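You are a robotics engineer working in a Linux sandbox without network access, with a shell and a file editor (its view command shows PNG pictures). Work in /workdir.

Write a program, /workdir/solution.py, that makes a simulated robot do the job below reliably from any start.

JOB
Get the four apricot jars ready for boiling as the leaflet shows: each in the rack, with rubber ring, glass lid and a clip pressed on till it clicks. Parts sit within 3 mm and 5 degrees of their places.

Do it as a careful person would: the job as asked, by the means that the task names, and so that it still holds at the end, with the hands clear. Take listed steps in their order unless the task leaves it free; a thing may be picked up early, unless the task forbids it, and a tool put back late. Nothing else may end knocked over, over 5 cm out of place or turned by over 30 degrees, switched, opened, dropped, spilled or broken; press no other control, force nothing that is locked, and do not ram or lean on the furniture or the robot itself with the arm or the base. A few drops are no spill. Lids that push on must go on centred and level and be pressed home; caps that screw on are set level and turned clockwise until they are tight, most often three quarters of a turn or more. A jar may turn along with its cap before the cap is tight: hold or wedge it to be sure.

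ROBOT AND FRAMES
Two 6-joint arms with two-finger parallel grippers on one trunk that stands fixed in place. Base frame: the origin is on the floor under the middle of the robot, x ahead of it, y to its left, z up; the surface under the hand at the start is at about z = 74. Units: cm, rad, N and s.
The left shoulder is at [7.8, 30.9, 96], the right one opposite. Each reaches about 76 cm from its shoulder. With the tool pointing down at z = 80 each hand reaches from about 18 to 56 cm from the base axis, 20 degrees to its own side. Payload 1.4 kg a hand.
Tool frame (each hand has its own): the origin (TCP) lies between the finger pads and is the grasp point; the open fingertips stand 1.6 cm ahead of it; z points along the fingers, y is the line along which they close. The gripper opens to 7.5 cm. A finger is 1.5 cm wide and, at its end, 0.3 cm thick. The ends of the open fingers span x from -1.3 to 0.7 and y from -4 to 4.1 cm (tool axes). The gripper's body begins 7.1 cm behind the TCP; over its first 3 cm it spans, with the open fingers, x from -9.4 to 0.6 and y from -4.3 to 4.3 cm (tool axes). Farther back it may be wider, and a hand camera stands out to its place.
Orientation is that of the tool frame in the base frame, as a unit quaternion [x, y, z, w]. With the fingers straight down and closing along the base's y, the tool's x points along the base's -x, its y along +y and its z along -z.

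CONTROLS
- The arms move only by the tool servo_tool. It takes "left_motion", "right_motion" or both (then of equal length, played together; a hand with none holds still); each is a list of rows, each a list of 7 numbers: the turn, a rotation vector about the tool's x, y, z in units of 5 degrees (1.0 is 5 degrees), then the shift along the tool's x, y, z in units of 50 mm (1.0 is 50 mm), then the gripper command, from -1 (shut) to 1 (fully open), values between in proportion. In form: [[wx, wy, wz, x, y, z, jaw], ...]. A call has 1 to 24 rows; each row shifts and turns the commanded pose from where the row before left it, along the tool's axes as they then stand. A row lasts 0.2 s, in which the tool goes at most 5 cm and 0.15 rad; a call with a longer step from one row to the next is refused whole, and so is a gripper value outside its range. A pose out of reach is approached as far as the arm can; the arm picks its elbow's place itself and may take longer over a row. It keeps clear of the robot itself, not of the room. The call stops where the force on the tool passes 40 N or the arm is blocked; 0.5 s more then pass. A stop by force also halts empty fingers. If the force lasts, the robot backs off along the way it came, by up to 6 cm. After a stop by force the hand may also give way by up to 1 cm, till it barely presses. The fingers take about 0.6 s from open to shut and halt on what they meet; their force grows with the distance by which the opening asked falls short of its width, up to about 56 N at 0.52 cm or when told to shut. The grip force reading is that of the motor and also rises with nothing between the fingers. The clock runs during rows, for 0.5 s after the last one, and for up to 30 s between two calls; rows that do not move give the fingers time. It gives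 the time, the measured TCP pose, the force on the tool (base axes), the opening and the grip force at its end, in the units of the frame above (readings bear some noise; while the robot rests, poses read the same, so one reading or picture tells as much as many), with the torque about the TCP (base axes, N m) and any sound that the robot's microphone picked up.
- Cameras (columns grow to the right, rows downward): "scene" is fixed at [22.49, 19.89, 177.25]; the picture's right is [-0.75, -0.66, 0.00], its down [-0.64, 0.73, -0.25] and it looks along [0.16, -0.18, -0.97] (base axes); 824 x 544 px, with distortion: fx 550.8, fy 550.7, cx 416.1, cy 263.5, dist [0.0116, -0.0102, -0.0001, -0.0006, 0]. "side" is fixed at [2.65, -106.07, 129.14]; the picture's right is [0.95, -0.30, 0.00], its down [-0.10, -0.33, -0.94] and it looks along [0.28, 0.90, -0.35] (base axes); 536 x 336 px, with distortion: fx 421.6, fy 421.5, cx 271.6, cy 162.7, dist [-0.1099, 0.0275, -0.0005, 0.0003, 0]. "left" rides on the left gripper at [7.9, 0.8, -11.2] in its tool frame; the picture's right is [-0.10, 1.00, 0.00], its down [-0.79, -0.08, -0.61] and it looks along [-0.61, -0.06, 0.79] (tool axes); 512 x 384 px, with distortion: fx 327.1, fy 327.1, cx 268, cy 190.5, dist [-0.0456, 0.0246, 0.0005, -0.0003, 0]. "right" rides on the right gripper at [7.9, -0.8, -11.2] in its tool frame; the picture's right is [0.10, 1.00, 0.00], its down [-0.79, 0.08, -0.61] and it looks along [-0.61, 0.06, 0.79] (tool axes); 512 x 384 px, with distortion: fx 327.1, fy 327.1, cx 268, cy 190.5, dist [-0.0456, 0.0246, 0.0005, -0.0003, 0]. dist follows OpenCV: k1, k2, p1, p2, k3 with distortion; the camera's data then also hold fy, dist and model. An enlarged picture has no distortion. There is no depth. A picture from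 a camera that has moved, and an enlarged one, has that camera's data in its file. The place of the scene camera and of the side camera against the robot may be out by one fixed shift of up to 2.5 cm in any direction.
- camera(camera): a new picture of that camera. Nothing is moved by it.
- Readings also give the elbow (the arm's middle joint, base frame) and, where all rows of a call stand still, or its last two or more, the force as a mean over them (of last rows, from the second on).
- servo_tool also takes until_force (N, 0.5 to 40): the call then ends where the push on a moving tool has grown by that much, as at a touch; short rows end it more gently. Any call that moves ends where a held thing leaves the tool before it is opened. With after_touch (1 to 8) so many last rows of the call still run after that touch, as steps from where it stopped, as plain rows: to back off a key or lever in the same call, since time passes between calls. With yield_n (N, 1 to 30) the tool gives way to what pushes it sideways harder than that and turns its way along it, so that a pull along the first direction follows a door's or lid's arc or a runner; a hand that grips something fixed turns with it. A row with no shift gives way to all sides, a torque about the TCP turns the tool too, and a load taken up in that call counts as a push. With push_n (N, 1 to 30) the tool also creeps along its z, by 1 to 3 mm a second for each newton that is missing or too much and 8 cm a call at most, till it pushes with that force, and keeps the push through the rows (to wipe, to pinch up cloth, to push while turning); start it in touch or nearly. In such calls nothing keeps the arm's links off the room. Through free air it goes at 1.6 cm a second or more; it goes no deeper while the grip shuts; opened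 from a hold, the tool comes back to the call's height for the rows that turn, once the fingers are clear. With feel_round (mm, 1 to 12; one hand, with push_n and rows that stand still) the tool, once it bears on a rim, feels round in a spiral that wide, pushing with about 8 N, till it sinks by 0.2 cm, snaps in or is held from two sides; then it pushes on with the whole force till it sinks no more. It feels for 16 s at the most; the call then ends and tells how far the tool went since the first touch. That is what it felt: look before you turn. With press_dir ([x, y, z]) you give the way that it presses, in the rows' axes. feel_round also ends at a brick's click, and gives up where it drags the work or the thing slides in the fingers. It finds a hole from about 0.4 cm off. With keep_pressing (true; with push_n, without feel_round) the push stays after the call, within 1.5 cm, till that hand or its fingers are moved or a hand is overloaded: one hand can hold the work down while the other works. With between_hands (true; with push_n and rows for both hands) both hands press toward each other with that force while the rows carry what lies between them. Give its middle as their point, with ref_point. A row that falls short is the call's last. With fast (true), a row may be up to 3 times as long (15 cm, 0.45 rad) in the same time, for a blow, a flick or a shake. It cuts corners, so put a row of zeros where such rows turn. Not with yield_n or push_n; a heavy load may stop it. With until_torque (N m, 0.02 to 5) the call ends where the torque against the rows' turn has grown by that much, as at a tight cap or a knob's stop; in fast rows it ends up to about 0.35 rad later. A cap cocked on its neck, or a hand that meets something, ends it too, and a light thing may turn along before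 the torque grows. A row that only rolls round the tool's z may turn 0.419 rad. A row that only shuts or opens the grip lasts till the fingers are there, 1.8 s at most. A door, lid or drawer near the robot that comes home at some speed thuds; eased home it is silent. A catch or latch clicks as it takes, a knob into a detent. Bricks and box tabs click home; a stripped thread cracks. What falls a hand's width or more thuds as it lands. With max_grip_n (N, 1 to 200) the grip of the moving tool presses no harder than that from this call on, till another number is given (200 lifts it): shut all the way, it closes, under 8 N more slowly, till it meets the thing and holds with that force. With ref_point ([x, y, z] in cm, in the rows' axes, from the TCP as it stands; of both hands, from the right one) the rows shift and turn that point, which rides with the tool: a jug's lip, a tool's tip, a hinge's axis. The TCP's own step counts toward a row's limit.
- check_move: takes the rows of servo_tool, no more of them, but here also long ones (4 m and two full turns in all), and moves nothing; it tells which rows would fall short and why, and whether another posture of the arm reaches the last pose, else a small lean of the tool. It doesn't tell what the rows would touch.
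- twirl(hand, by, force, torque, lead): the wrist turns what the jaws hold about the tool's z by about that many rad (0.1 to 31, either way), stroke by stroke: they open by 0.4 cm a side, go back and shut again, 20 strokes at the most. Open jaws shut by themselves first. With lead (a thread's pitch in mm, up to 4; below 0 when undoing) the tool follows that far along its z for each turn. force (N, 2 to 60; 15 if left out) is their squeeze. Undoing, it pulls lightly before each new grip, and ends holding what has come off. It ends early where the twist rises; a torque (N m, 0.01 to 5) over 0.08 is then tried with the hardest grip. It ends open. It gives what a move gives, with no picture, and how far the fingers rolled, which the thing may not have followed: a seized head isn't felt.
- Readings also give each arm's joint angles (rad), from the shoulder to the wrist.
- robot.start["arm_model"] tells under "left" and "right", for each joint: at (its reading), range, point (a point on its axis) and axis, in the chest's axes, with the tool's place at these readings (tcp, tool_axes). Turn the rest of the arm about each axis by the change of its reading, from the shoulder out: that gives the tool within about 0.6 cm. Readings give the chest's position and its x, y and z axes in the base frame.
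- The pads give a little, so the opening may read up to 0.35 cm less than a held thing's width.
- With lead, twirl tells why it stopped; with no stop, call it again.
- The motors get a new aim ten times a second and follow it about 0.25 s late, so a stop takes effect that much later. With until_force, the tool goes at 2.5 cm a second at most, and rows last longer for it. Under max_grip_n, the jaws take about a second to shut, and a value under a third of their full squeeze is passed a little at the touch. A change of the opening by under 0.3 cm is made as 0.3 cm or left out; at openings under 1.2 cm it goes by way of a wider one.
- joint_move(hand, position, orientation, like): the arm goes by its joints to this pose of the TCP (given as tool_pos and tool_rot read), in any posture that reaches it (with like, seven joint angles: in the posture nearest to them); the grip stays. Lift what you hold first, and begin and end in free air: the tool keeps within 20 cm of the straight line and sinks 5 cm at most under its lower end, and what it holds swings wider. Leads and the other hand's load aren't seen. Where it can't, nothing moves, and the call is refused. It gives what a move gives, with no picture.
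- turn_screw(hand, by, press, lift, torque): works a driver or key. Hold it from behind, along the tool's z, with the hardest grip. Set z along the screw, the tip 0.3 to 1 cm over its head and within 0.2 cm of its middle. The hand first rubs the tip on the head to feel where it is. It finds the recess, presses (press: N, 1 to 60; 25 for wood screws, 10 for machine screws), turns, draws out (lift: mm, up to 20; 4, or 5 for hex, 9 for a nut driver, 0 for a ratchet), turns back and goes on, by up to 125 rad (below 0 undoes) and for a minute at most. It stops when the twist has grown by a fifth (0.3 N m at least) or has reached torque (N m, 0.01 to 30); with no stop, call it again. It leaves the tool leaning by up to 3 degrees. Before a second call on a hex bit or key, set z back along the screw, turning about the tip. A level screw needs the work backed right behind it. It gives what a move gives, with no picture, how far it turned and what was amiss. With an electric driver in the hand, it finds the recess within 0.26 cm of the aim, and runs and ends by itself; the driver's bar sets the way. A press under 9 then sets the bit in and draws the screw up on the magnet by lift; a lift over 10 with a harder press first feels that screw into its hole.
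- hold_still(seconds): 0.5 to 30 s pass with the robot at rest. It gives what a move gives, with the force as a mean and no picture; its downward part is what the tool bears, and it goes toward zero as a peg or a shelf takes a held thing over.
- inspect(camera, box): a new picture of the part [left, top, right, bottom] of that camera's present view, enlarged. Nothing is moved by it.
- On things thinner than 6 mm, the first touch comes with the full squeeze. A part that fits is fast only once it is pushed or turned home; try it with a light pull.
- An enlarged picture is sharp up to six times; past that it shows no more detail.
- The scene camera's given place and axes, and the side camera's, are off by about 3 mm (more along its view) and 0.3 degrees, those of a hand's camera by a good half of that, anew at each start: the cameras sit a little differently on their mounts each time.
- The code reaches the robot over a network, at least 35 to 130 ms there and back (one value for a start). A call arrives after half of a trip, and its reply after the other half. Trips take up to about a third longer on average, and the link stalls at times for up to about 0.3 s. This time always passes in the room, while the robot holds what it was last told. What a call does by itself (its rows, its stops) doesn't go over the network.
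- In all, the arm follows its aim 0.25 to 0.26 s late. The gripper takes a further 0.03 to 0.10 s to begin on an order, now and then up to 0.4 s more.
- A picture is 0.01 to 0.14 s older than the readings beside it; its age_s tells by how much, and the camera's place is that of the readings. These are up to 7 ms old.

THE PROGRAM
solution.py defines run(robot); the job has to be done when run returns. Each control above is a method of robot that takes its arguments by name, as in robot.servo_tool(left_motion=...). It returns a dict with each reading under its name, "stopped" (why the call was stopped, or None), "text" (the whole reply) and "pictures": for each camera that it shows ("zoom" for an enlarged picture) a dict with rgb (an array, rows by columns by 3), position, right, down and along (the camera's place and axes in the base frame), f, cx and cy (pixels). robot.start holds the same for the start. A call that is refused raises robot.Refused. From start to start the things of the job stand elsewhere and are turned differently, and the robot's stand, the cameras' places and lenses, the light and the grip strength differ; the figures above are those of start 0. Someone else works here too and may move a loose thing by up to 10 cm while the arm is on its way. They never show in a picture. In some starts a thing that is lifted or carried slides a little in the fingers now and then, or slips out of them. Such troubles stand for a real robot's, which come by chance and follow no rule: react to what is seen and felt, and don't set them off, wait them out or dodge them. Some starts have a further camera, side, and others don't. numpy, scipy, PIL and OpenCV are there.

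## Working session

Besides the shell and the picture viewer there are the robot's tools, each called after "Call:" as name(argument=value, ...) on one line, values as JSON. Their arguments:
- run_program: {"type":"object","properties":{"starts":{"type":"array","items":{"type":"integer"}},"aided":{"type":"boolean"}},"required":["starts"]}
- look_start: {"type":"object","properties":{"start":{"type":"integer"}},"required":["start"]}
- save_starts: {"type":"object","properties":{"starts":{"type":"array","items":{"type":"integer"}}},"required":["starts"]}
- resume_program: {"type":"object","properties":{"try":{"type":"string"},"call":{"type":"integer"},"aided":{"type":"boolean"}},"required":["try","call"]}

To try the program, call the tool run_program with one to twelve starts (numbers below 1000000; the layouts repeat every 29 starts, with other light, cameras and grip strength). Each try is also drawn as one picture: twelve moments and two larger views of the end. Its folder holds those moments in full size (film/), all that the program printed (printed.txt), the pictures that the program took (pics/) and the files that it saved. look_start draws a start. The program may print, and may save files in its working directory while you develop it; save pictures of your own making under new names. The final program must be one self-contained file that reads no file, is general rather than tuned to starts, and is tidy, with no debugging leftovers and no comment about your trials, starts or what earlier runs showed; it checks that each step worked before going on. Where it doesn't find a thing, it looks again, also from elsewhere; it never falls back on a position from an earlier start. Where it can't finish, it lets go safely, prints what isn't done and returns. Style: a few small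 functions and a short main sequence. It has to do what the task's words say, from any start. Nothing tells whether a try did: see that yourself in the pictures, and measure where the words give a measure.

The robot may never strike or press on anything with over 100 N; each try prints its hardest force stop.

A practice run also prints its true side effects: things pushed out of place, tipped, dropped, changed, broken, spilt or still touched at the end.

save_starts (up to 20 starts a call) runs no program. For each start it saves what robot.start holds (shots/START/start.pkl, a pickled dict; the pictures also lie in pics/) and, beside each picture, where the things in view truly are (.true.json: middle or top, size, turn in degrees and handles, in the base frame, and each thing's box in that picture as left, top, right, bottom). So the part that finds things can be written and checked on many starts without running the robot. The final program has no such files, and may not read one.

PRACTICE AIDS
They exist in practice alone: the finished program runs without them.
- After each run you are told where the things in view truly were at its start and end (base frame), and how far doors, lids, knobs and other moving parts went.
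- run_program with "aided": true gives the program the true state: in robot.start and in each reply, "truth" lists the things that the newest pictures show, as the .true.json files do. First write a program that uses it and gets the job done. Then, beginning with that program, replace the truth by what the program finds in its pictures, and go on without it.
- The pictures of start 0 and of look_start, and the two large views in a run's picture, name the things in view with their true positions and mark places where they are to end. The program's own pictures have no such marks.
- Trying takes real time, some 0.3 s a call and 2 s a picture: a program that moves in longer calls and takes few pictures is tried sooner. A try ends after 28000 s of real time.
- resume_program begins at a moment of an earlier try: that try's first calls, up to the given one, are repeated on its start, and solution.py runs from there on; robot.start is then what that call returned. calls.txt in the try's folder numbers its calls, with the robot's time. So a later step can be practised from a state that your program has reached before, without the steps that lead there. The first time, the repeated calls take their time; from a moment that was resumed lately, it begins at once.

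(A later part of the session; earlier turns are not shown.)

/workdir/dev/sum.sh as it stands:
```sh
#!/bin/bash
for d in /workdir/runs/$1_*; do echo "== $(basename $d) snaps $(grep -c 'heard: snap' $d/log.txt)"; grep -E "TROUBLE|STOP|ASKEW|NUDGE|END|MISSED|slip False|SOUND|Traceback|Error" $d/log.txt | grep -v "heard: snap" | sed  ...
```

```bash
cd /workdir && grep -v "     f " runs/063_start1014/log.txt | awk '$1>=300 && $1<=362' | cut -c1-175; echo; grep -v "     f " runs/063_start1015/log.txt | awk '$1>=150 && $1<=200' | cut -c1-175
```

```text
 301   lowered miss [ 0.    0.04 -0.26] [-0.7  1.2 -0.1] F [-1.2, -0.5, 1.5]
 304   see install    ring s0.68 d [ 0.17 -0.07 -0.02] r4 tilt 0.1 err [-0.09 -0.01  0.05] T 0 
 304   DONE ring true off [0.  0.  3.4] tilt 0 yaw 
 304 PLAN ring 3 left [29.4 40.4 75.9] tilt 0 yaw 86 lean 20 r9.4 to [40.7 14.3 82.6] yaw -30 lean 20 t 456 cpu 29
 308   see approach   ring s0.71 d [ 0.12 -0.47  0.08] r3 tilt 0.4 err [0.06 0.06 0.11] T 0 
 315   lowered miss [-0.03  0.02  0.08] [ 0.1  0.7 -0.3] F [-0.6, 0.6, 1.5]
 322   see open_gap   ring s0.62 d [ 0.28 -0.01 -0.01] r2 tilt 0.2 err [-0.06  0.06  0.1 ] T 0 
 330 TROUBLE/PRINT the left hand met something on its way down
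 336 rack [45.88  9.45 74.9 ] 91.5 [1.67 0.23 0.  ]
 345 SURVEY [('jar', 0, 0), ('ring', 1, 0), ('lid', 4, 0), ('clip', 4, 0)]
 346 PLAN ring 3 left [29.9 39.8 75.9] tilt 0 yaw 74 lean 14 r9.4 to [40.7 14.3 82.6] yaw -60 lean 14 t 511 cpu 34
 350   see approach   ring s0.72 d [0.04 0.04 0.06] r1 tilt 0.2 err [0.07 0.02 0.06] T 0 
 355   lowered miss [-0.16 -0.05  0.09] [-0.3  1.9 -0.2] F [-0.7, 0.1, 0.2]
 362   see open_gap   ring s0.59 d [0.26 0.01 0.  ] r1 tilt 0.3 err [-0.08  0.23  0.07] T 0 

 150   hold left 5.41 miss [-0.06 -0.03 -0.08]
 153   load jar #0 s0.45 (0.45) w5.41 d [ 0.08 -0.06  0.07] r [-0.  2.  1.] tilt 92.4 err [-0.07 -0.3  -0.19] T 90
 158   lowered miss [ 0.05  0.04 -0.01] [-1.1  0.6 -0.1] F [0.5, -0.2, -2.4]
 160 PLAN jar 3 left [39.5 30.5 77.7] tilt 90 yaw -89 lean 33 r3.8 to [39.8 15.7 74.9] yaw -4 lean 60 t 258 cpu 20
 163   see approach   jar  s0.56 d [0.18 0.21 0.05] r2 tilt 89.2 err [ 0.08 -0.02  0.21] T 89 
 169   lowered miss [0.06 0.   0.08] [-1.4  0.1 -0.1] F [-0.5, 0.4, 0.7]
 170   hold left 5.53 miss [-0.07  0.03  0.06]
 174   load jar #0 s0.32 (0.32) w5.53 d [-0.08 -0.06  0.05] r [-0. -3. -0.] tilt 3.1 err [0.12 0.02 0.15] T 0
 176   seat d [ 0.15 -0.02  0.1 ]
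 178   load jar #0 s0.32 (0.32) w5.53 d [ 0.06  0.   -0.03] r [0. 2. 1.] tilt 2.7 err [0.11 0.13 0.11] T 2
 183   lowered miss [-0.15  0.06 -0.34] [-0.1 -0.5 -0. ] F [-2.1, 2.7, 3.8]
 187   see install    jar  s0.29 d [ 2.13 -1.69  0.18] r63 tilt 4.7 err [ 2.07 -1.78  0.27] T 0 
 187   ASKEW jar
 187 PLAN jar 3 left [41.8 13.7 79.8] tilt 5 yaw 28 lean 25 r9.6 to [39.8 15.7 74.9] yaw -34 lean 20 t 303 cpu 23
 191   see approach   jar  s0.60 d [-2.09  1.8  -0.29] r6 tilt 0.8 err [ 0.19  0.22 -0.01] T 0 
 191 PLAN ring 0 left [51.5 39.2 75.9] tilt 1 yaw 12 lean 20 r9.8 to [49.1  5.  82.6] yaw -22 lean 20 t 312 cpu 24
 194   see approach   ring s0.79 d [-0.04  0.09  0.01] r1 tilt 0.3 err [0.01 0.11 0.01] T 0 
```

Call:
run_program(starts=[1019,1020,1021,1022,1023], aided=true)

```text
start 1019: the program ran to its end; ended at 1139 s after 756 calls; force stops 0; side effects: none; picture: runs/064_start1019/film.png
truly, at the start (base frame, cm): boiling rack middle [45.3, 19.2, 76.4], turned -10.0 degrees; apricot jar middle [28.8, 38.7, 79.0], turned -90.0 degrees; rubber ring middle [28.8, 48.5, 75.9], turned -90.0 degrees; glass lid middle [28.8, -0.5, 75.4], turned -90.0 degrees; apricot jar middle [36.6, 38.7, 79.0], turned -90.0 degrees; rubber ring middle [36.6, 48.5, 75.9], turned -90.0 degrees; glass lid middle [36.6, -0.5, 75.4], turned -90.0 degrees; apricot jar middle [44.4, 38.7, 79.0], turned -90.0 degrees; rubber ring middle [44.4, 48.5, 75.9], turned -90.0 degrees; glass lid middle [44.4, -0.5, 75.4], turned -90.0 degrees; apricot jar middle [60.7, 51.0, 78.2], turned 177.0 degrees; rubber ring middle [52.2, 48.5, 75.9], turned -90.0 degrees; glass lid middle [59.4, -0.7, 74.6], turned -19.0 degrees; spring clip middle [25.6, -9.6, 75.6],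 turned 52.0 degrees; spring clip middle [48.5, -10.8, 75.6], turned -58.0 degrees; spring clip middle [49.1, -18.4, 75.3], turned 35.0 degrees
truly, at the end (base frame, cm): boiling rack middle [45.3, 19.2, 76.4], turned -10.0 degrees; apricot jar middle [41.3, 25.0, 79.1], turned 179.0 degrees; rubber ring middle [41.3, 25.0, 82.5], turned -77.0 degrees; glass lid middle [39.6, 15.3, 83.3], turned -34.0 degrees; apricot jar middle [51.2, 23.3, 79.1], turned -114.0 degrees; rubber ring middle [39.6, 15.3, 82.5], turned -138.0 degrees; glass lid middle [51.2, 23.4, 83.3], turned -59.0 degrees; apricot jar middle [49.4, 13.4, 79.1], turned -130.0 degrees; rubber ring middle [51.2, 23.2, 82.5], turned -119.0 degrees; glass lid middle [49.4, 13.5, 83.3], turned -74.0 degrees; apricot jar middle [39.6, 15.2, 79.1], turned 138.0 degrees; rubber ring middle [49.3, 13.5, 82.5], turned -137.0 degrees; glass lid middle [41.4, 25.0, 83.3], turned -12.0 degrees; spring clip middle [39.6, 15.2, 83.2], turned 171.0 degrees; spring clip middle [49.4, 13.4, 83.2], turned 170.0 degrees; spring clip middle [41.3, 25.0, 83.2], turned 170.0 degrees

start 1020: the program ran to its end; ended at 1133 s after 783 calls; force stops 0; side effects: none; picture: runs/064_start1020/film.png
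truly, at the start (base frame, cm): boiling rack middle [45.6, 9.0, 76.4], turned -14.0 degrees; apricot jar middle [33.8, 28.7, 79.0], turned -90.0 degrees; rubber ring middle [33.8, 38.5, 75.9], turned -90.0 degrees; glass lid middle [30.2, -12.9, 75.4], turned -131.0 degrees; apricot jar middle [41.6, 28.7, 79.0], turned -90.0 degrees; rubber ring middle [41.6, 38.5, 75.9], turned -90.0 degrees; glass lid middle [41.6, -10.5, 75.4], turned -90.0 degrees; apricot jar middle [49.4, 28.7, 79.0], turned -90.0 degrees; rubber ring middle [49.4, 38.5, 75.9], turned -90.0 degrees; glass lid middle [49.4, -10.5, 75.4], turned -90.0 degrees; apricot jar middle [58.3, 30.9, 79.0], turned 99.0 degrees; rubber ring middle [57.2, 38.5, 75.9], turned -90.0 degrees; glass lid middle [68.3, -18.2, 74.6], turned -49.0 degrees; spring clip middle [32.1, -22.8, 75.6], turned 1.0 degrees; spring clip middle [40.0, -23.8, 75.6], turned -173.0 degrees; spring clip middle [35.8, -31.2, 74.8], turned 88.0 degrees
truly, at the end (base frame, cm): boiling rack middle [45.6, 9.0, 76.4], turned -13.0 degrees; apricot jar middle [42.0, 14.9, 79.1], turned -105.0 degrees; rubber ring middle [49.4, 3.0, 82.5], turned -132.0 degrees; glass lid middle [51.6, 12.9, 83.3], turned -84.0 degrees; apricot jar middle [39.6, 5.2, 79.1], turned -118.0 degrees; rubber ring middle [51.6, 12.8, 82.5], turned -121.0 degrees; glass lid middle [49.4, 3.1, 83.3], turned -66.0 degrees; apricot jar middle [51.6, 12.8, 79.1], turned -120.0 degrees; rubber ring middle [39.6, 5.2, 82.5], turned -140.0 degrees; glass lid middle [39.5, 5.3, 83.3], turned -107.0 degrees; apricot jar middle [49.4, 3.1, 79.1], turned 75.0 degrees; rubber ring middle [42.0, 14.9, 82.5], turned -119.0 degrees; glass lid middle [42.1, 14.9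, 83.3], turned -16.0 degrees; spring clip middle [39.6, 5.2, 83.2], turned 166.0 degrees; spring clip middle [49.4, 3.1, 83.2], turned 167.0 degrees; spring clip middle [51.6, 12.8, 83.2], turned 167.0 degrees

start 1021: the program ran to its end; ended at 1176 s after 782 calls; force stops 0; side effects: none; picture: runs/064_start1021/film.png
truly, at the start (base frame, cm): boiling rack middle [45.5, 13.8, 76.4], turned -84.0 degrees; apricot jar middle [27.4, 35.7, 79.0], turned -94.0 degrees; rubber ring middle [28.1, 45.5, 75.9], turned -94.0 degrees; glass lid middle [26.9, -3.3, 75.4], turned 149.0 degrees; apricot jar middle [35.2, 35.2, 79.0], turned -94.0 degrees; rubber ring middle [35.9, 45.0, 75.9], turned -94.0 degrees; glass lid middle [36.6, -5.5, 75.4], turned -90.0 degrees; apricot jar middle [43.0, 34.6, 79.0], turned -94.0 degrees; rubber ring middle [43.6, 44.4, 75.9], turned -94.0 degrees; glass lid middle [46.1, -5.8, 75.4], turned 164.0 degrees; apricot jar middle [60.6, 45.5, 78.2], turned 91.0 degrees; rubber ring middle [51.4, 43.9, 75.9], turned -94.0 degrees; glass lid middle [61.2, -11.4, 74.6], turned -12.0 degrees; spring clip middle [26.3, -15.3, 75.6], turned 44.0 degrees; spring clip middle [37.2, -21.8, 75.5], turned -16.0 degrees; spring clip middle [36.3, -13.7, 75.6], turned -142.0 degrees
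truly, at the end (base frame, cm): boiling rack middle [45.5, 13.8, 76.4], turned -84.0 degrees; apricot jar middle [41.1, 8.3, 79.1], turned -175.0 degrees; rubber ring middle [40.0, 18.4, 82.5], turned 169.0 degrees; glass lid middle [41.0, 8.3, 83.3], turned -147.0 degrees; apricot jar middle [50.0, 19.4, 79.1], turned -112.0 degrees; rubber ring middle [41.1, 8.3, 82.5], turned -146.0 degrees; glass lid middle [50.0, 19.4, 83.3], turned -58.0 degrees; apricot jar middle [51.1, 9.4, 79.1], turned -125.0 degrees; rubber ring middle [50.0, 19.4, 82.5], turned -125.0 degrees; glass lid middle [51.2, 9.4, 83.3], turned 176.0 degrees; apricot jar middle [40.1, 18.3, 79.1], turned 38.0 degrees; rubber ring middle [51.1, 9.4, 82.5], turned -133.0 degrees; glass lid middle [40.0, 18.4, 83.3], turned 26.0 degrees; spring clip middle [50.0, 19.4, 83.2], turned -84.0 degrees; spring clip middle [40.1, 18.3, 83.2], turned -83.0 degrees; spring clip middle [51.1, 9.4, 83.2], turned -84.0 degrees

start 1022: the program ran to its end; ended at 1320 s after 891 calls; force stops 0; side effects: none; picture: runs/064_start1022/film.png
truly, at the start (base frame, cm): boiling rack middle [51.4, 17.1, 76.4], turned -90.0 degrees; apricot jar middle [33.8, 38.7, 79.0], turned -90.0 degrees; rubber ring middle [33.8, 48.5, 75.9], turned -90.0 degrees; glass lid middle [33.8, -0.5, 75.4], turned -90.0 degrees; apricot jar middle [41.6, 38.7, 79.0], turned -90.0 degrees; rubber ring middle [41.6, 48.5, 75.9], turned -90.0 degrees; glass lid middle [41.6, -0.5, 75.4], turned -90.0 degrees; apricot jar middle [49.4, 38.7, 79.0], turned -90.0 degrees; rubber ring middle [49.4, 48.5, 75.9], turned -90.0 degrees; glass lid middle [49.4, -0.5, 75.4], turned -90.0 degrees; apricot jar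 middle [62.7, 40.1, 78.7], turned -15.0 degrees; rubber ring middle [57.2, 48.5, 75.9], turned -90.0 degrees; glass lid middle [58.3, -4.4, 75.4], turned 5.0 degrees; spring clip middle [40.2, -27.8, 74.8], turned -8.0 degrees; spring clip middle [48.5, -9.1, 75.6], turned -2.0 degrees; spring clip middle [35.6, -20.3, 74.8], turned -70.0 degrees
truly, at the end (base frame, cm): boiling rack middle [51.4, 17.2, 76.4], turned -90.0 degrees; apricot jar middle [46.6, 12.2, 79.1], turned -134.0 degrees; rubber ring middle [46.5, 22.2, 82.5], turned -113.0 degrees; glass lid middle [56.5, 12.3, 83.3], turned -59.0 degrees; apricot jar middle [56.6, 12.2, 79.1], turned -172.0 degrees; rubber ring middle [46.6, 12.1, 82.5], turned -141.0 degrees; glass lid middle [56.5, 22.2, 83.3], turned -44.0 degrees; apricot jar middle [56.5, 22.1, 79.1], turned -110.0 degrees; rubber ring middle [56.4, 22.1, 82.5], turned -109.0 degrees; glass lid middle [46.5, 22.2, 83.3], turned -164.0 degrees; apricot jar middle [46.6, 22.2, 79.1], turned -40.0 degrees; rubber ring middle [56.5, 12.2, 82.5], turned -129.0 degrees; glass lid middle [46.6, 12.2, 83.3], turned -16.0 degrees; spring clip middle [46.6, 22.2, 83.2], turned -90.0 degrees; spring clip middle [46.6, 12.2, 83.2], turned -90.0 degrees; spring clip middle [56.6, 12.2, 83.2], turned -90.0 degrees

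start 1023: the program ran to its end; ended at 1746 s after 1618 calls; force stops 0; side effects: none; picture: runs/064_start1023/film.png
truly, at the start (base frame, cm): boiling rack middle [51.7, 12.5, 76.4], turned -90.0 degrees; apricot jar middle [32.8, 34.9, 79.0], turned -94.0 degrees; rubber ring middle [33.5, 44.7, 75.9], turned -94.0 degrees; glass lid middle [30.8, -2.6, 75.3], turned -156.0 degrees; apricot jar middle [40.6, 34.3, 79.0], turned -94.0 degrees; rubber ring middle [41.3, 44.1, 75.9], turned -94.0 degrees; glass lid middle [40.4, -6.2, 75.4], turned -89.0 degrees; apricot jar middle [48.4, 33.8, 79.0], turned -94.0 degrees; rubber ring middle [49.1, 43.6, 75.9], turned -94.0 degrees; glass lid middle [48.2, -6.2, 75.4], turned -89.0 degrees; apricot jar middle [65.9, 40.3, 78.2], turned 178.0 degrees; rubber ring middle [56.8, 43.0, 75.9], turned -94.0 degrees; glass lid middle [66.6, -12.1, 74.6], turned 104.0 degrees; spring clip middle [36.8, -13.6, 75.6], turned 121.0 degrees; spring clip middle [40.8, -21.9, 75.5], turned -118.0 degrees; spring clip middle [44.4, -14.1, 75.6], turned 150.0 degrees
truly, at the end (base frame, cm): boiling rack middle [51.8, 12.5, 76.4], turned -90.0 degrees; apricot jar middle [46.7, 7.5, 79.1], turned -127.0 degrees; rubber ring middle [56.8, 17.6, 82.5], turned -125.0 degrees; glass lid middle [30.8, -2.6, 75.3], turned -156.0 degrees; apricot jar middle [56.9, 7.6, 79.1], turned -151.0 degrees; rubber ring middle [50.9, 9.9, 77.3], turned -57.0 degrees; glass lid middle [40.4, -6.2, 75.4], turned -89.0 degrees; apricot jar middle [56.8, 17.6, 79.1], turned -116.0 degrees; rubber ring middle [51.8, 12.2, 76.1], turned -158.0 degrees; glass lid middle [48.2, -6.2, 75.4], turned -89.0 degrees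; apricot jar middle [46.7, 17.6, 79.1], turned 162.0 degrees; rubber ring middle [56.9, 7.6, 82.5], turned -79.0 degrees; glass lid middle [66.6, -12.1, 74.6], turned 104.0 degrees; spring clip middle [36.8, -13.6, 75.6], turned 121.0 degrees; spring clip middle [40.8, -21.9, 75.5], turned -118.0 degrees; spring clip middle [44.4, -14.1, 75.6], turned 150.0 degrees
```

```bash
cd /workdir; dev/sum.sh 064
```

```text
== 064_start1019 snaps 4
 318   ASKEW ring
 318 NUDGE ring [41.79 23.56 82.9 ] tilt 9.8
 756 ! All four jars are ready for boiling.
 756 END t 1139 cpu 58 wall 1446
== 064_start1020 snaps 4
 391   ASKEW lid
 542   slip False [-0.2   0.09 -2.35] [1.  2.7 0.2] F [-2.9, 0.6, 5.5]
 655 ! a clip is not where it was seen
 783 ! All four jars are ready for boiling.
 783 END t 1133 cpu 60 wall 1522
== 064_start1021 snaps 4
 582 ! a clip is not where it was seen
 782 ! All four jars are ready for boiling.
 782 END t 1176 cpu 60 wall 1505
== 064_start1022 snaps 4
  85 ! the left hand met something on its way down
 337   ASKEW ring
 337 NUDGE ring [46.56 11.04 83.08] tilt 9.3
 464   MISSED width 0.04 F [-2.4, 1.1, 0.8]
 466 ! the fingers missed a lid
 696   slip False [-0.42  0.05 -1.97] [ 0.2  2.  -0.1] F [-0.7, -0.1, 1.3]
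 891 ! All four jars are ready for boiling.
 891 END t 1320 cpu 78 wall 1631
== 064_start1023 snaps 0
 206   ASKEW ring
 226   MISSED width 0.0 F [0.4, -0.7, -0.9]
 228 ! the fingers missed a ring
 248 NUDGE ring [56.77  9.03 83.09] tilt 24.6
 265   MISSED width 0.0 F [-1.9, 1.6, -1.3]
 267 ! the fingers missed a ring
 309 ! a ring is not where it was seen
 438   ASKEW ring
 438 NUDGE ring [58.26  8.7  83.16] tilt 12.9
 460 ! a ring is not where it was seen
 588   ASKEW ring
 588 NUDGE ring [58.48  8.64 82.94] tilt 7.7
 610 ! the left hand met something on its way down
 702 NUDGE ring [58.11  8.67 83.13] tilt 7.8
 724 ! the left hand met something on its way down
 816 NUDGE ring [58.38  8.7  82.61] tilt 6.7
 831 NUDGE ring [58.51  8.7  82.84] tilt 6.9
 883   ASKEW ring
 883 NUDGE ring [58.36 18.91 82.98] tilt 10.0
 898 ! no ring is in sight
 988 ! no ring is in sight
1078 ! no ring is in sight
1168 ! no ring is in sight
1258 ! no ring is in sight
1348 ! no ring is in sight
1438 ! no ring is in sight
1528 ! no ring is in sight
1618 ! no ring is in sight
1618 END t 1743 cpu 404 wall 2256
1618 END t 1743 cpu 404 wall 2256
```

View /workdir/runs/064_start1023/film.png

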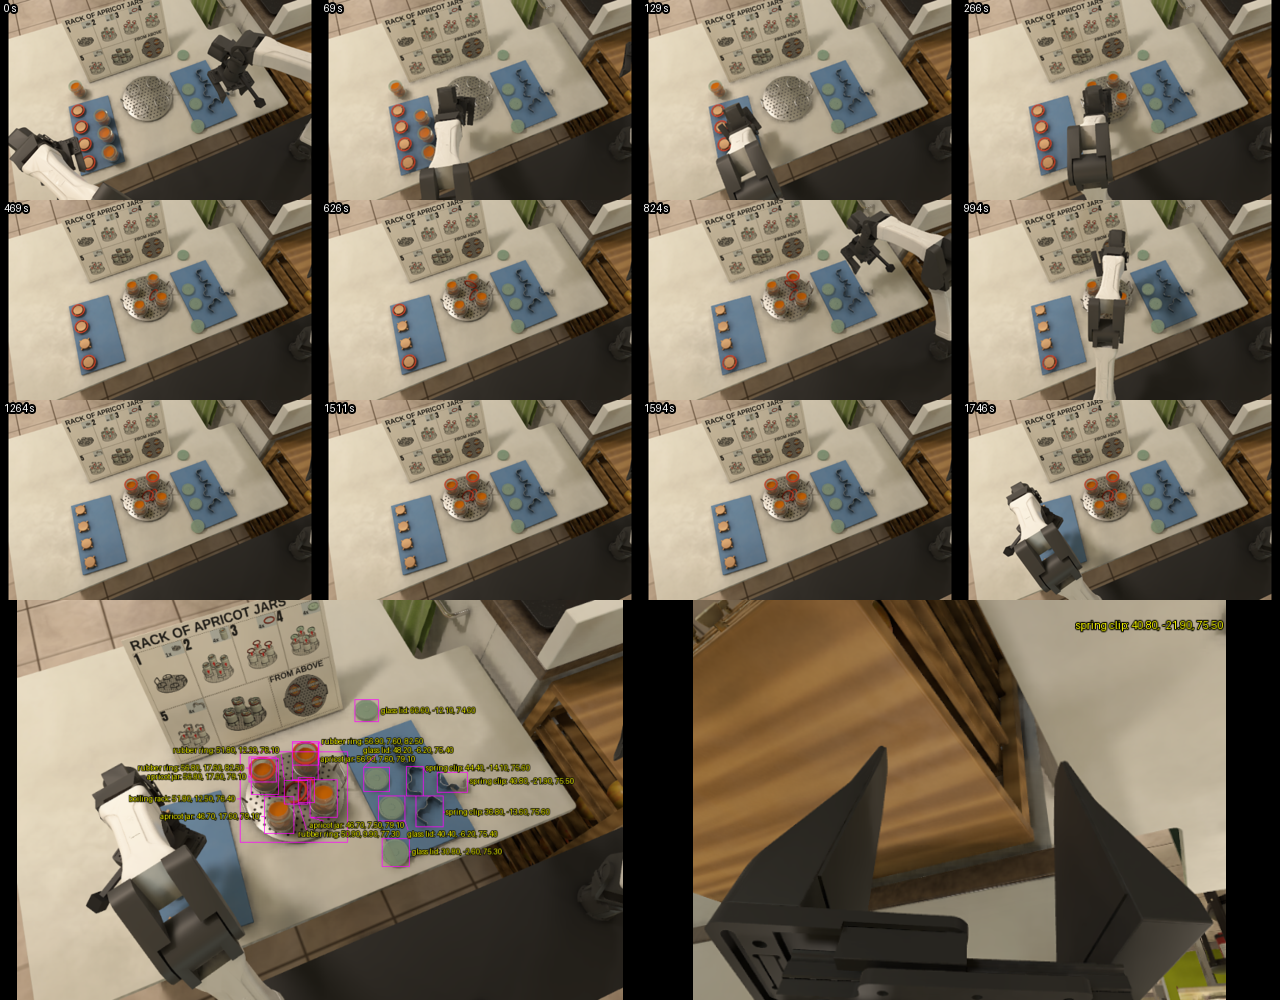

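```bash
cd /workdir && ls && ls runs | tail -20 && wc -l src/* && ls runs/064_start1023 && cat dev/build.sh dev/stub.sh
```

```text
dev
log.txt
ov
pics
runs
shots
solution.py
src
start0
tmp
059_start1002
059_start1003
059_start1004
060_start110
061_start111
062_start1005
062_start1006
062_start1007
062_start1008
062_start1011
063_start1012
063_start1014
063_start1015
063_start1016
063_start1017
064_start1019
064_start1020
064_start1021
064_start1022
064_start1023
  138 src/p1_geom.py
  111 src/p2_rack.py
  304 src/p3_arm.py
  111 src/p4_room.py
  212 src/p5_see.py
  250 src/p6_survey.py
  320 src/p7_plan.py
  504 src/p8_skills.py
   46 src/p9_main.py
 1996 total
calls.txt
cp
dump
film
film.png
log.txt
ov
pics
printed.txt
solution.py
#!/bin/bash
cat /workdir/src/p*.py > /workdir/solution.py; cd /workdir; dev/py -c "import solution; print('built', len(solution.HAND_SHAPE))"; wc -l solution.py
#!/bin/bash
cat > /workdir/solution.py <<F
import os; os.environ['OMP_NUM_THREADS']='1'; os.environ['OPENBLAS_NUM_THREADS']='1'
import sys; sys.path.insert(0,'/workdir/dev')
import harness
def run(robot): harness.$1
F
/workdir/dev/py -c "import solution" && echo stub ok
```

```bash
cd /workdir && cat src/p8*.py
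```

```text
# ---------------------------------------------------------------- getting to know the arms

SIGHTINGS = 7
TELLING = np.array([1.5, 1.5, 1.5, 1, 1, 0.6])
SEARCH_SPOTS = np.array([(24, 26, MAT), (24, -2, MAT), (24, -26, MAT), (45, -25, MAT), (62, -15, MAT), (45, 5, MAT),
                         (62, 25, MAT), (45, 40, MAT)])


def park(room, arm):
    if room.rack is None:
        arm.resync()
        arm.go(PARK[arm.side])
    elif norm(arm.miss(PARK[arm.side])) > 6:
        travel(room, arm, PARK[arm.side])


def find_fingers(arm):
    """Correct the camera's mount by where the open fingers show in its picture."""
    tips = search(arm.look(apply(arm.T, CUBE * [1, 4.8, 2])), "fingers", [arm.T], 0.8, [0.003] * 3 + [0.4] * 3)
    if tips.score > 0.45:
        arm.mount = inv(tips.T) @ arm.T @ arm.mount


def outlooks(room, arm, spot):
    """Roomy poses from which the hand's camera sees a spot, with their joint angles."""
    obstacles, found = room.obstacles(), []
    for yaw, back, z, lean in itertools.product(YAWS, (0, 7, 14, 22, 30), (88, 95), (-0.15, 0.1, 0.35, 0.6)):
        T = aim(yaw, lean, spot * [1, 1, 0] + rot(Z * yaw) @ [-back, 0, z])
        u = arm.solve(T, 0.2)
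        if u is not None and arm.sees(T, spot, 70) and min(clearance(T, OPEN, obstacles)) > 5:
            found.append((u, T))
    return found


def overview(arm, options, spot):
    """The outlook that shows most of a spot's surroundings, and from as near above as may be."""
    return max(options, key=lambda option: 40 * arm.sees(option[1], spot + circle(14, 0), 0).mean()
               - norm((option[1] @ arm.mount)[:2, 3] - spot[:2]) - 3 * abs(option[0][5]))


def sight_rack(room, arm, trust):
    """The hand camera's true pose and its weight, judged by the rack's holes; None if too few show."""
    view = arm.look(apply(room.rack, circle(12 if arm.sightings else 17, 0)))
    match = match_holes(view, room.rack, trust)
    if match is None or len(match[0]) < 12:
        return None
    arm.white = white_of(view, room.rack) if not arm.sightings else arm.white
    return camera_from_holes(view, room.rack, *match)


def calibrate(room, arm):
    """Learn the arm's errors from looks at the rack out of postures that differ as much as they can.
    Where the looks disagree, it begins anew."""
    find_fingers(arm)
    options, visited, odd = outlooks(room, arm, room.rack[:3, 3]), [], 0
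    while options and len(arm.sightings) < SIGHTINGS and len(visited) < 2 * SIGHTINGS + 2:
        if arm.sightings:
            u, T = max(options, key=lambda option: min(norm((option[0] - other) * TELLING) for other in visited))
        else:
            u, T = overview(arm, options, room.rack[:3, 3])
        options = [option for option in options if norm(option[0] - u) > 0.2]
        visited.append(u)
        with contextlib.suppress(Trouble):
            travel(room, arm, T)
            sighting = sight_rack(room, arm, 1.0 if arm.sightings else 0.2)
            odd += sighting is not None and not arm.learn(*sighting)
        if odd == 2:
            arm.sightings, arm.error, odd = [], 0 * arm.error, 0
    park(room, arm)


def look_around(room):
    """Search with the hands' cameras for what the fixed camera does not show."""
    for spot in SEARCH_SPOTS:
        arm = room.left if spot[1] > 0 else room.right
        options = outlooks(room, arm, spot) if any(map(room.missing, KINDS)) else []
        if options:
            with contextlib.suppress(Trouble):
                park(room, arm.other)
                travel(room, arm, overview(arm, options, spot)[1])
                room.scan(arm, arm.look(), 2)


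# ---------------------------------------------------------------- taking and setting down

LYING = {"jar": [np.eye(3), rot(Y * np.pi / 2), rot(X * np.pi / 2)], "ring": [np.eye(3)],
         "lid": [np.eye(3), rot(X * np.pi)], "clip": [rot(X * roll * DEG) for roll in (0, 65, 90, -65, -90, 180)]}
DROP = {"jar": -0.2, "ring": 1.05, "lid": 0.1, "clip": 0.1}
IN_VIEW = {"jar": 0.75, "ring": 1.0, "lid": 1.0, "clip": 1.0}
SHORT = {"jar": 0.6, "ring": 0.6, "lid": 0.9}
GATE = {"jar": 3.6, "ring": 1.5, "lid": 1.8, "clip": 3.0}
TIP = np.array([0.1, 0, 1.55])
PUSHES = list(range(8, 30, 3))


def close_up(arm, kind, T):
    return arm.look(Thing(kind, T).middle + CUBE * [4.3, 4.3, 4.5 if kind == "jar" else 2])


def locate(arm, kind, T, within=1.5, others=()):
    """The thing expected at T, or else in one of the other poses, as the hand's camera sees it from here.
    None if two pictures do not show it."""
    for _ in range(2):
        view = close_up(arm, kind, T)
        thing = search(view, kind, [T], within, CLOSELY)
        if len(others) and thing.score < 0.45:
            thing = likeliest_of([thing, search(view, kind, [T, *others], within, FREELY)])
        if kind == "lid" and rides_high(view, thing):
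            thing.T = thing.T @ turn(X * np.pi)
        if thing.score > SURE:
            return thing
    return None


def expect(arm, thing, within):
    seen = locate(arm, thing.kind, thing.T, within)
    if seen is None:
        raise Trouble("a %s is not where it was seen" % thing.kind)
    return seen


def vantage(room, arm, hover, points, share):
    """The nearest pose behind or before a hover from which the hand's camera sees that share of the points."""
    ahead, obstacles = unit((hover @ arm.mount)[:3, 2] * [1, 1, 0]), cKDTree(room.obstacles())

    def rate(T):
        way = norm(T - hover)
        free = way == 0 or arm.solve(T, 0.03) is not None and leeway(arm, T, obstacles) > 1.2
        return min(arm.sees(T, points, 8).mean(), share) - 0.015 * way - (not free)

    return best([shift(Z * up - ahead * back) @ hover for back in range(-4, 21, 2) for up in (0, 4)], rate)[1]


def sink(arm, T, point, height):
    """From a hover, bring a point of the hand to that height straight above where T has it."""
    for limit in (1.5 * DEG, 2.3 * DEG):
        if arm.skew(T, point) > limit:
            arm.go(arm.above(T, point, max(height + 1.5, -arm.miss(T, point)[2])))
    above = arm.above(T, point, height)
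    stopped = arm.stroke(above, point)
    arm.trim(above, point)
    return stopped


def lower(arm, T, point, gate, short=0.6):
    """Straight down from a hover till the point of the hand is where T has it, lined up at the gate's height."""
    stopped = sink(arm, T, point, gate) or arm.stroke(T, point, speed=0.7)
    if not stopped and arm.miss(T, point)[2] < -0.15:
        stopped = arm.stroke(T, point)
    if stopped or arm.miss(T, point)[2] < -short:
        raise Trouble("the %s hand met something on its way down" % arm.side)
    arm.trim(T, point, tries=2)


def rise(arm, height, point=(0, 0, 0)):
    arm.stroke(shift(Z * height) @ arm.T, point, speed=1.5)
    arm.resync()


def sits(thing, seat, play):
    """Whether a thing is level and down in its seat, and no farther than play from its middle."""
    off = thing.middle - Thing(thing.kind, seat).middle
    return norm(off[:2]) < play and abs(off[2]) < 0.85 and thing.tilt < 4.5 * DEG


def found_seated(room, thing):
    """Note a thing as seated if it turns out to sit in a holder that was left in doubt."""
    for holder in list(room.touched):
        if room.due(holder) == thing.kind != "clip" and sits(thing, room.seat(thing.kind, holder), 0.7):
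            room.settle(thing, holder)
    return thing.holder is not None


def approach(room, arm, thing, T, pad):
    """Hover over a thing with the hand at T in its frame; tells whether it lies as was thought, and within reach."""
    travel(room, arm, vantage(room, arm, arm.above(thing.T @ T, pad, HOVER), thing.points, IN_VIEW[thing.kind]))
    turns = [R for R in rests(thing.kind) if thing.kind == "clip" or R[:, 2] @ thing.T[:3, 2] > 0.5]
    seen = locate(arm, thing.kind, thing.T, 2.5, [resting(thing.kind, R, thing.foot) for R in turns])
    if seen is None or any(clash(seen, other) for other in room.things if other is not thing):
        room.failures.append(thing)
        raise Trouble("a %s is not where it was seen" % thing.kind)
    change, thing.T, thing.score = inv(thing.T) @ seen.T, seen.T, seen.score
    unchanged = norm(change[:3, 3]) < 2 and norm(rotvec(change)) < 14 * DEG
    return not found_seated(room, thing) and unchanged and arm.solve(thing.T @ T, -0.04) is not None


def shove(arm, T):
    """Come down astride a ring or a lid and close the fingers just to its width, which centres it in the hand."""
    lower(arm, T, FLAT_PAD, 2.0)
    arm.jaws(2 * RIM, rows=2)
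    arm.jaws(6.6)
    rise(arm, 3.0, FLAT_PAD)


def straighten(room, thing, holder):
    """Nudge a ring or a lid that hangs askew on the jar, so that it drops into place; False if none does."""
    askew = norm((thing.middle - room.seat(thing.kind, holder)[:3, 3])) < 1.6 and 3 * DEG < thing.tilt < 25 * DEG
    nudge = askew and thing.nudges < 4 and plan_nudge(room, thing)
    if not nudge:
        return False
    (arm, T), leaning = nudge, thing.T[:3, 2]
    thing.nudges += 1
    park(room, arm.other)
    arm.jaws(OPEN)
    if approach(room, arm, thing, T, FLAT_PAD) and norm(thing.T[:3, 2] - leaning) < 5 * DEG:
        shove(arm, thing.T @ T)
        arm.jaws(OPEN)
        rise(arm, 3.0, FLAT_PAD)
        approach(room, arm, thing, T, FLAT_PAD)
    return True


def open_gap(arm, ring, grip):
    """Push a ring against its peg, so that a finger fits in on the other side."""
    shove(arm, ring.T @ astride(grip))
    arm.jaws(grip.opening)
    arm.go(arm.above(ring.T @ grip.T, grip.pad, 4.5))
    arm.stroke(arm.above(ring.T @ grip.T, grip.pad, 2.5), grip.pad)
    ring.T = expect(arm, ring, 1.5).T


def take_hold(room, arm, thing, grip):
    """Shut the fingers on a thing; from here on it is the arm's load."""
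    arm.jaws(0, grip.force)
    if not grip.widths[0] < arm.width < grip.widths[1]:
        room.failures.extend([thing] * (arm.width < grip.widths[0]))
        arm.jaws(grip.opening, rows=2)
        raise Trouble("the fingers missed a %s" % thing.kind)
    held = inv(arm.T) @ thing.T
    if thing.kind == "clip":
        across = held[:3, np.abs(held[1, :3]).argmax()]
        held = shift(grip.pad) @ turn(np.cross(across, Y) * np.sign(across[1])) @ shift(-grip.pad) @ held
    arm.source = thing
    arm.load, arm.grip = Thing(thing.kind, shift(-Y * apply(held @ grip.T, grip.pad)[1]) @ held), grip
    room.things = [other for other in room.things if other is not thing]


def pick(room, arm, thing, grip):
    """Lift a thing; False if it lay otherwise than was thought, so that the move has to be planned again."""
    tight = threaded(room, thing)
    arm.jaws(OPEN if tight else grip.opening)
    if not approach(room, arm, thing, astride(grip) if tight else grip.T, grip.pad):
        return False
    if tight:
        open_gap(arm, thing, grip)
        if found_seated(room, thing):
            return False
    elif thing.kind != "jar":
        sink(arm, thing.T @ grip.T, grip.pad, 3.0)
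        seen = locate(arm, thing.kind, thing.T, 1.0)
        if seen is None and not approach(room, arm, thing, grip.T, grip.pad):
            return False
        thing.T = (seen or thing).T
        if arm.solve(thing.T @ grip.T, -0.04) is None:
            return False
    lower(arm, thing.T @ grip.T, grip.pad, 1.5 if tight else 2.5)
    take_hold(room, arm, thing, grip)
    rise(arm, 4.0, grip.pad)
    return True


def draw_nearer(room, lid):
    """Slide a lid that lies too far for a grip towards the shoulder, with the shut fingers pressed on its top."""
    arm = min((room.left, room.right), key=lambda arm: norm(arm.base - lid.middle))
    inward, obstacles = unit((arm.base - lid.middle) * [1, 1, 0]), room.obstacles(lid)
    touches = [aim(heading(-inward), lean, lid.middle + inward + Z * 0.6) @ turn(Z * roll) @ shift(-TIP)
               for lean in LEANS for roll in (0, 0.8, -0.8, 1.5, -1.5)]
    rating, T = best(touches, lambda T: ease(room, arm, T, 0, obstacles) + T[2, 2] ** 2)
    if rating == -np.inf:
        raise Trouble("a lid is out of reach")
    park(room, arm.other)
    arm.jaws(OPEN)
    before = lid.middle
    approach(room, arm, lid, inv(lid.T) @ T, TIP)
    T = shift(lid.middle - before) @ T
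    arm.jaws(0, 10)
    lower(arm, T, TIP, 2.0)
    arm.go(shift(-Z * 2.5) @ T, shift(inward * 5.5 - Z * 2.5) @ T, speed=1)
    rise(arm, HOVER, TIP)
    lid.T = shift(inward * 4.5) @ lid.T


def check_load(arm):
    """See how the load sits in the fingers now."""
    load, T, pad = arm.load, arm.T, shift(arm.grip.pad)
    view = close_up(arm, load.kind, T @ load.T)
    slides = ([np.eye(4)] + [shift(way) for way in (0.6 * X, -0.6 * X, -0.6 * Z, 0.6 * Z, 1.2 * Z)]
              + [pad @ turn(axis * angle) @ inv(pad) for axis in ([Y, X] if load.kind == "ring" else [Y])
                 for angle in (0.2, -0.2, 0.45, -0.45)])
    fits = [fit(view, load.kind, T @ slide @ load.T, [0.05, 0.08, 0.05, 0.3, 0.08, 0.3], T[:3, :3]) for slide in slides]
    seen = max(fits, key=lambda thing: thing.score + 0.03 * (thing is fits[0]))
    if seen.score < 0.17 or seen.colour < 0.06 or arm.width < arm.grip.widths[0]:
        raise Trouble("a %s has slipped in the fingers" % load.kind)
    load.T = inv(T) @ seen.T


def hold_over(room, arm, goal):
    travel(room, arm, arm.above(goal @ inv(arm.load.T), arm.load.T[:3, 3], HOVER + (arm.load.kind == "clip")))
    check_load(arm)


def carry(room, arm, goals):
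    """Bring the load over the handiest of the goals, and return that one."""
    rating, goal = best_goal(room, arm, arm.load, arm.load.T, arm.grip.opening, goals)
    if rating == -np.inf:
        raise Trouble("the %s cannot be set down as it is held" % arm.load.kind)
    hold_over(room, arm, goal)
    return goal


def release(room, arm):
    """Let go of the load and rise; it is a loose thing again."""
    thing = Thing(arm.load.kind, arm.T @ arm.load.T, 1.0)
    arm.jaws(max(arm.grip.opening, 1.6), rows=2)
    arm.load = None
    room.things.append(thing)
    rise(arm, HOVER - 0.5, arm.grip.pad)
    return thing


def set_down(room, arm, goals):
    goal = carry(room, arm, goals)
    lower(arm, goal @ inv(arm.load.T), arm.load.T[:3, 3], 2.5)
    thing = release(room, arm)
    thing.T = settled(thing.kind, goal)


def hand_over(room, holder):
    """Pass the load from the right hand to the left, which takes it the right way up; returns its goals."""
    giver, taker = room.right, room.left
    check_load(giver)
    grip, goals = plan_take(room, holder)
    travel(room, giver, plan_meeting(room, grip))
    check_load(giver)
    thing = Thing(giver.load.kind, giver.T @ giver.load.T)
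    taker.jaws(OPEN)
    travel(room, taker, taker.above(thing.T @ grip.T, grip.pad, HOVER))
    thing = expect(taker, thing, 2.5)
    sink(taker, thing.T @ grip.T, grip.pad, 3.5)
    thing = expect(taker, thing, 1.0)
    lower(taker, thing.T @ grip.T, grip.pad, 2.5)
    take_hold(room, taker, thing, grip)
    giver.jaws(max(giver.grip.opening, 4.0), rows=2)
    giver.load = None
    giver.go(giver.T @ BACK_OUT, speed=2)
    park(room, giver)
    return goals


# ---------------------------------------------------------------- putting the jars together

def true_seat(room, arm, kind, holder):
    """The seat's place as the hand's camera shows it: by the rack's holes for a jar, else by the part below."""
    seat = room.seat(kind, holder)[:3, 3]
    if kind == "jar":
        travel(room, arm, vantage(room, arm, arm.T, apply(room.rack, DISC), 0.6))
        sighting = sight_rack(room, arm, 0.3)
        place = sighting and apply(arm.T @ arm.mount @ inv(sighting[0]), seat)
    else:
        below = room.stack(holder)[-1]
        if kind == "lid":
            travel(room, arm, vantage(room, arm, arm.T, below.points, 0.55))
        seen, top = locate(arm, below.kind, below.T, 1.0), JAR_TOP * (below.kind == "jar")
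        level = seen and seen.tilt < 5.5 * DEG
        place = apply(seen.T, Z * top) + Z * (SEAT[kind] - SEAT[below.kind] - top) if level else None
    if place is None or norm(place - seat) > 1.3:
        room.doubt(holder)
        raise Trouble("the seat for a %s is not where it was" % kind)
    return place


def press(arm):
    """Give the held clip short, straight pushes, each harder than the last, till it is heard to snap on."""
    point = arm.load.T[:3, 3]
    arm.stroke(shift(-Z * 0.8) @ arm.T, point)
    start, touch = arm.u, arm.T
    for count in range(1, len(PUSHES) + 1):
        rising = PUSHES[:count]
        stopped = arm.bear(start, point, rising + rising[-1:] + rising[::-1])
        if arm.snapped or stopped or norm(arm.miss(touch, point)[:2]) > 0.75:
            break
    arm.bear(start, point, (not stopped) * np.array([5, 2, 0, 0]))


def slip_over(arm, T):
    """Lower the held clip till it hovers just over the lid's middle; False if a leg lands on the lid's edge."""
    hooks, middle, close = apply(arm.load.T, -Z * 2.1), arm.load.T[:3, 3], shift(Z * 0.4) @ T
    sink(arm, T, hooks, GATE["clip"])
    for goal, point, short in ((arm.above(T, hooks, 1.1), hooks, 0.6), (close, middle, 1.3)):
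        stopped, miss = arm.stroke(goal, point, speed=0.7), arm.miss(goal, point)
        if stopped or miss[2] < -short or norm(miss[:2]) > 0.7:
            return False
    arm.trim(close, middle, tries=3)
    return True


def snap_on(room, arm, holder, goal):
    """Line the clip up from close above and press it on. It only takes in the lid's very middle."""
    arm.snapped, nudge = False, np.zeros(3)
    along, across = iter([0, 0.15, -0.15, 0.28, -0.28]), iter([0, 0.2, -0.2])
    while np.isfinite(nudge).all():
        sink(arm, goal @ inv(arm.load.T), arm.load.T[:3, 3], GATE["clip"] + 0.5)
        check_load(arm)
        goal = pose(goal[:3, :3], true_seat(room, arm, "clip", holder))
        if slip_over(arm, goal @ shift(nudge) @ inv(arm.load.T)):
            press(arm)
            nudge[1] = next(across, np.nan)
        else:
            nudge[0] = next(along, np.nan)
        if arm.snapped:
            return
        rise(arm, GATE["clip"] + 1.0 + (goal - arm.T @ arm.load.T)[2, 3], arm.load.T[:3, 3])
    raise Trouble("a clip did not snap on")


def seat_load(room, arm, holder):
    """Bring the load down into its seat, a clip till it snaps on; returns its pose there."""
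    kind = arm.load.kind
    goal = carry(room, arm, turned(room.seat(kind, holder), kind))
    goal = pose(goal[:3, :3], true_seat(room, arm, kind, holder))
    if norm((goal - arm.T @ arm.load.T)[:2, 3]) > 1.6:
        hold_over(room, arm, goal)
    room.touched.add(holder)
    if kind == "clip":
        snap_on(room, arm, holder, goal)
    else:
        lower(arm, shift(Z * DROP[kind]) @ goal @ inv(arm.load.T), arm.load.T[:3, 3], GATE[kind], SHORT[kind])
    return goal


def install(room, arm, holder):
    """Put the load in its seat and check that it sits there. If it lies askew it counts as loose."""
    goal = seat_load(room, arm, holder)
    thing = release(room, arm)
    if thing.kind != "clip":
        travel(room, arm, vantage(room, arm, arm.T, thing.points, IN_VIEW[thing.kind]))
        leaning = [resting(thing.kind, R, Thing(thing.kind, goal).foot) for R in rests(thing.kind)[:9]]
        seen = locate(arm, thing.kind, goal, 1.5, leaning)
        if seen is None:
            raise Trouble("a %s is not where it was put" % thing.kind)
        thing.T = seen.T
    if thing.kind == "clip" or sits(thing, goal, 0.8 if thing.kind == "jar" else 0.4):
        room.settle(thing, holder)


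def advance(room, kind, holder):
    """Make one move towards getting a thing of that kind into the holder."""
    if not room.loose(kind):
        room.failures.clear()
        raise Trouble("no %s is in sight" % kind)
    if kind in ("ring", "lid") and any(straighten(room, thing, holder) for thing in room.loose(kind)):
        return
    move = plan(room, kind, holder)
    if move is None and kind == "lid":
        return draw_nearer(room, room.loose(kind)[0])
    if move is None:
        room.failures.extend(room.loose(kind))
        raise Trouble("no %s can be taken" % kind)
    park(room, move.arm.other)
    if not pick(room, move.arm, move.thing, move.grip):
        return
    arm, goals = (move.arm, move.goals) if move.goals else (room.left, hand_over(room, holder))
    if norm(goals[0][:3, 3] - room.seat(kind, holder)[:3, 3]) < 1:
        install(room, arm, holder)
    else:
        set_down(room, arm, goals)


def clear_hand(room, arm):
    """Get a hand empty and out of the way."""
    if arm.T[2, 3] < 92:
        arm.jaws(arm.asked)
        rise(arm, 6.5)
    if arm.load and arm.width < arm.grip.widths[0]:
        arm.load = None
    if arm.load:
        with contextlib.suppress(Trouble):
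            check_load(arm)
        put_aside(room, arm)
    park(room, arm)


def clear_hands(room):
    """Clear the right hand first, unless the left one is in its way."""
    with contextlib.suppress(Trouble):
        clear_hand(room, room.right)
    clear_hand(room, room.left)
    clear_hand(room, room.right)


def put_aside(room, arm):
    """Set the load down on a free spot, as near as may be to where it came from."""
    load = arm.load
    lie = [rot(Z * yaw) @ R for yaw in YAWS for R in LYING[load.kind]]
    for spot in itertools.islice(free_spots(room, load, arm.source.middle[:2]), 20):
        rating, goal = best_goal(room, arm, load, load.T, arm.grip.opening, [resting(load.kind, R, spot) for R in lie])
        if rating > -np.inf:
            travel(room, arm, arm.above(goal @ inv(load.T), load.T[:3, 3], 4))
            arm.stroke(goal @ inv(load.T), load.T[:3, 3], speed=0.7)
            release(room, arm)
            return
    raise Trouble("there is no place for the %s in the %s hand" % (load.kind, arm.side))
```

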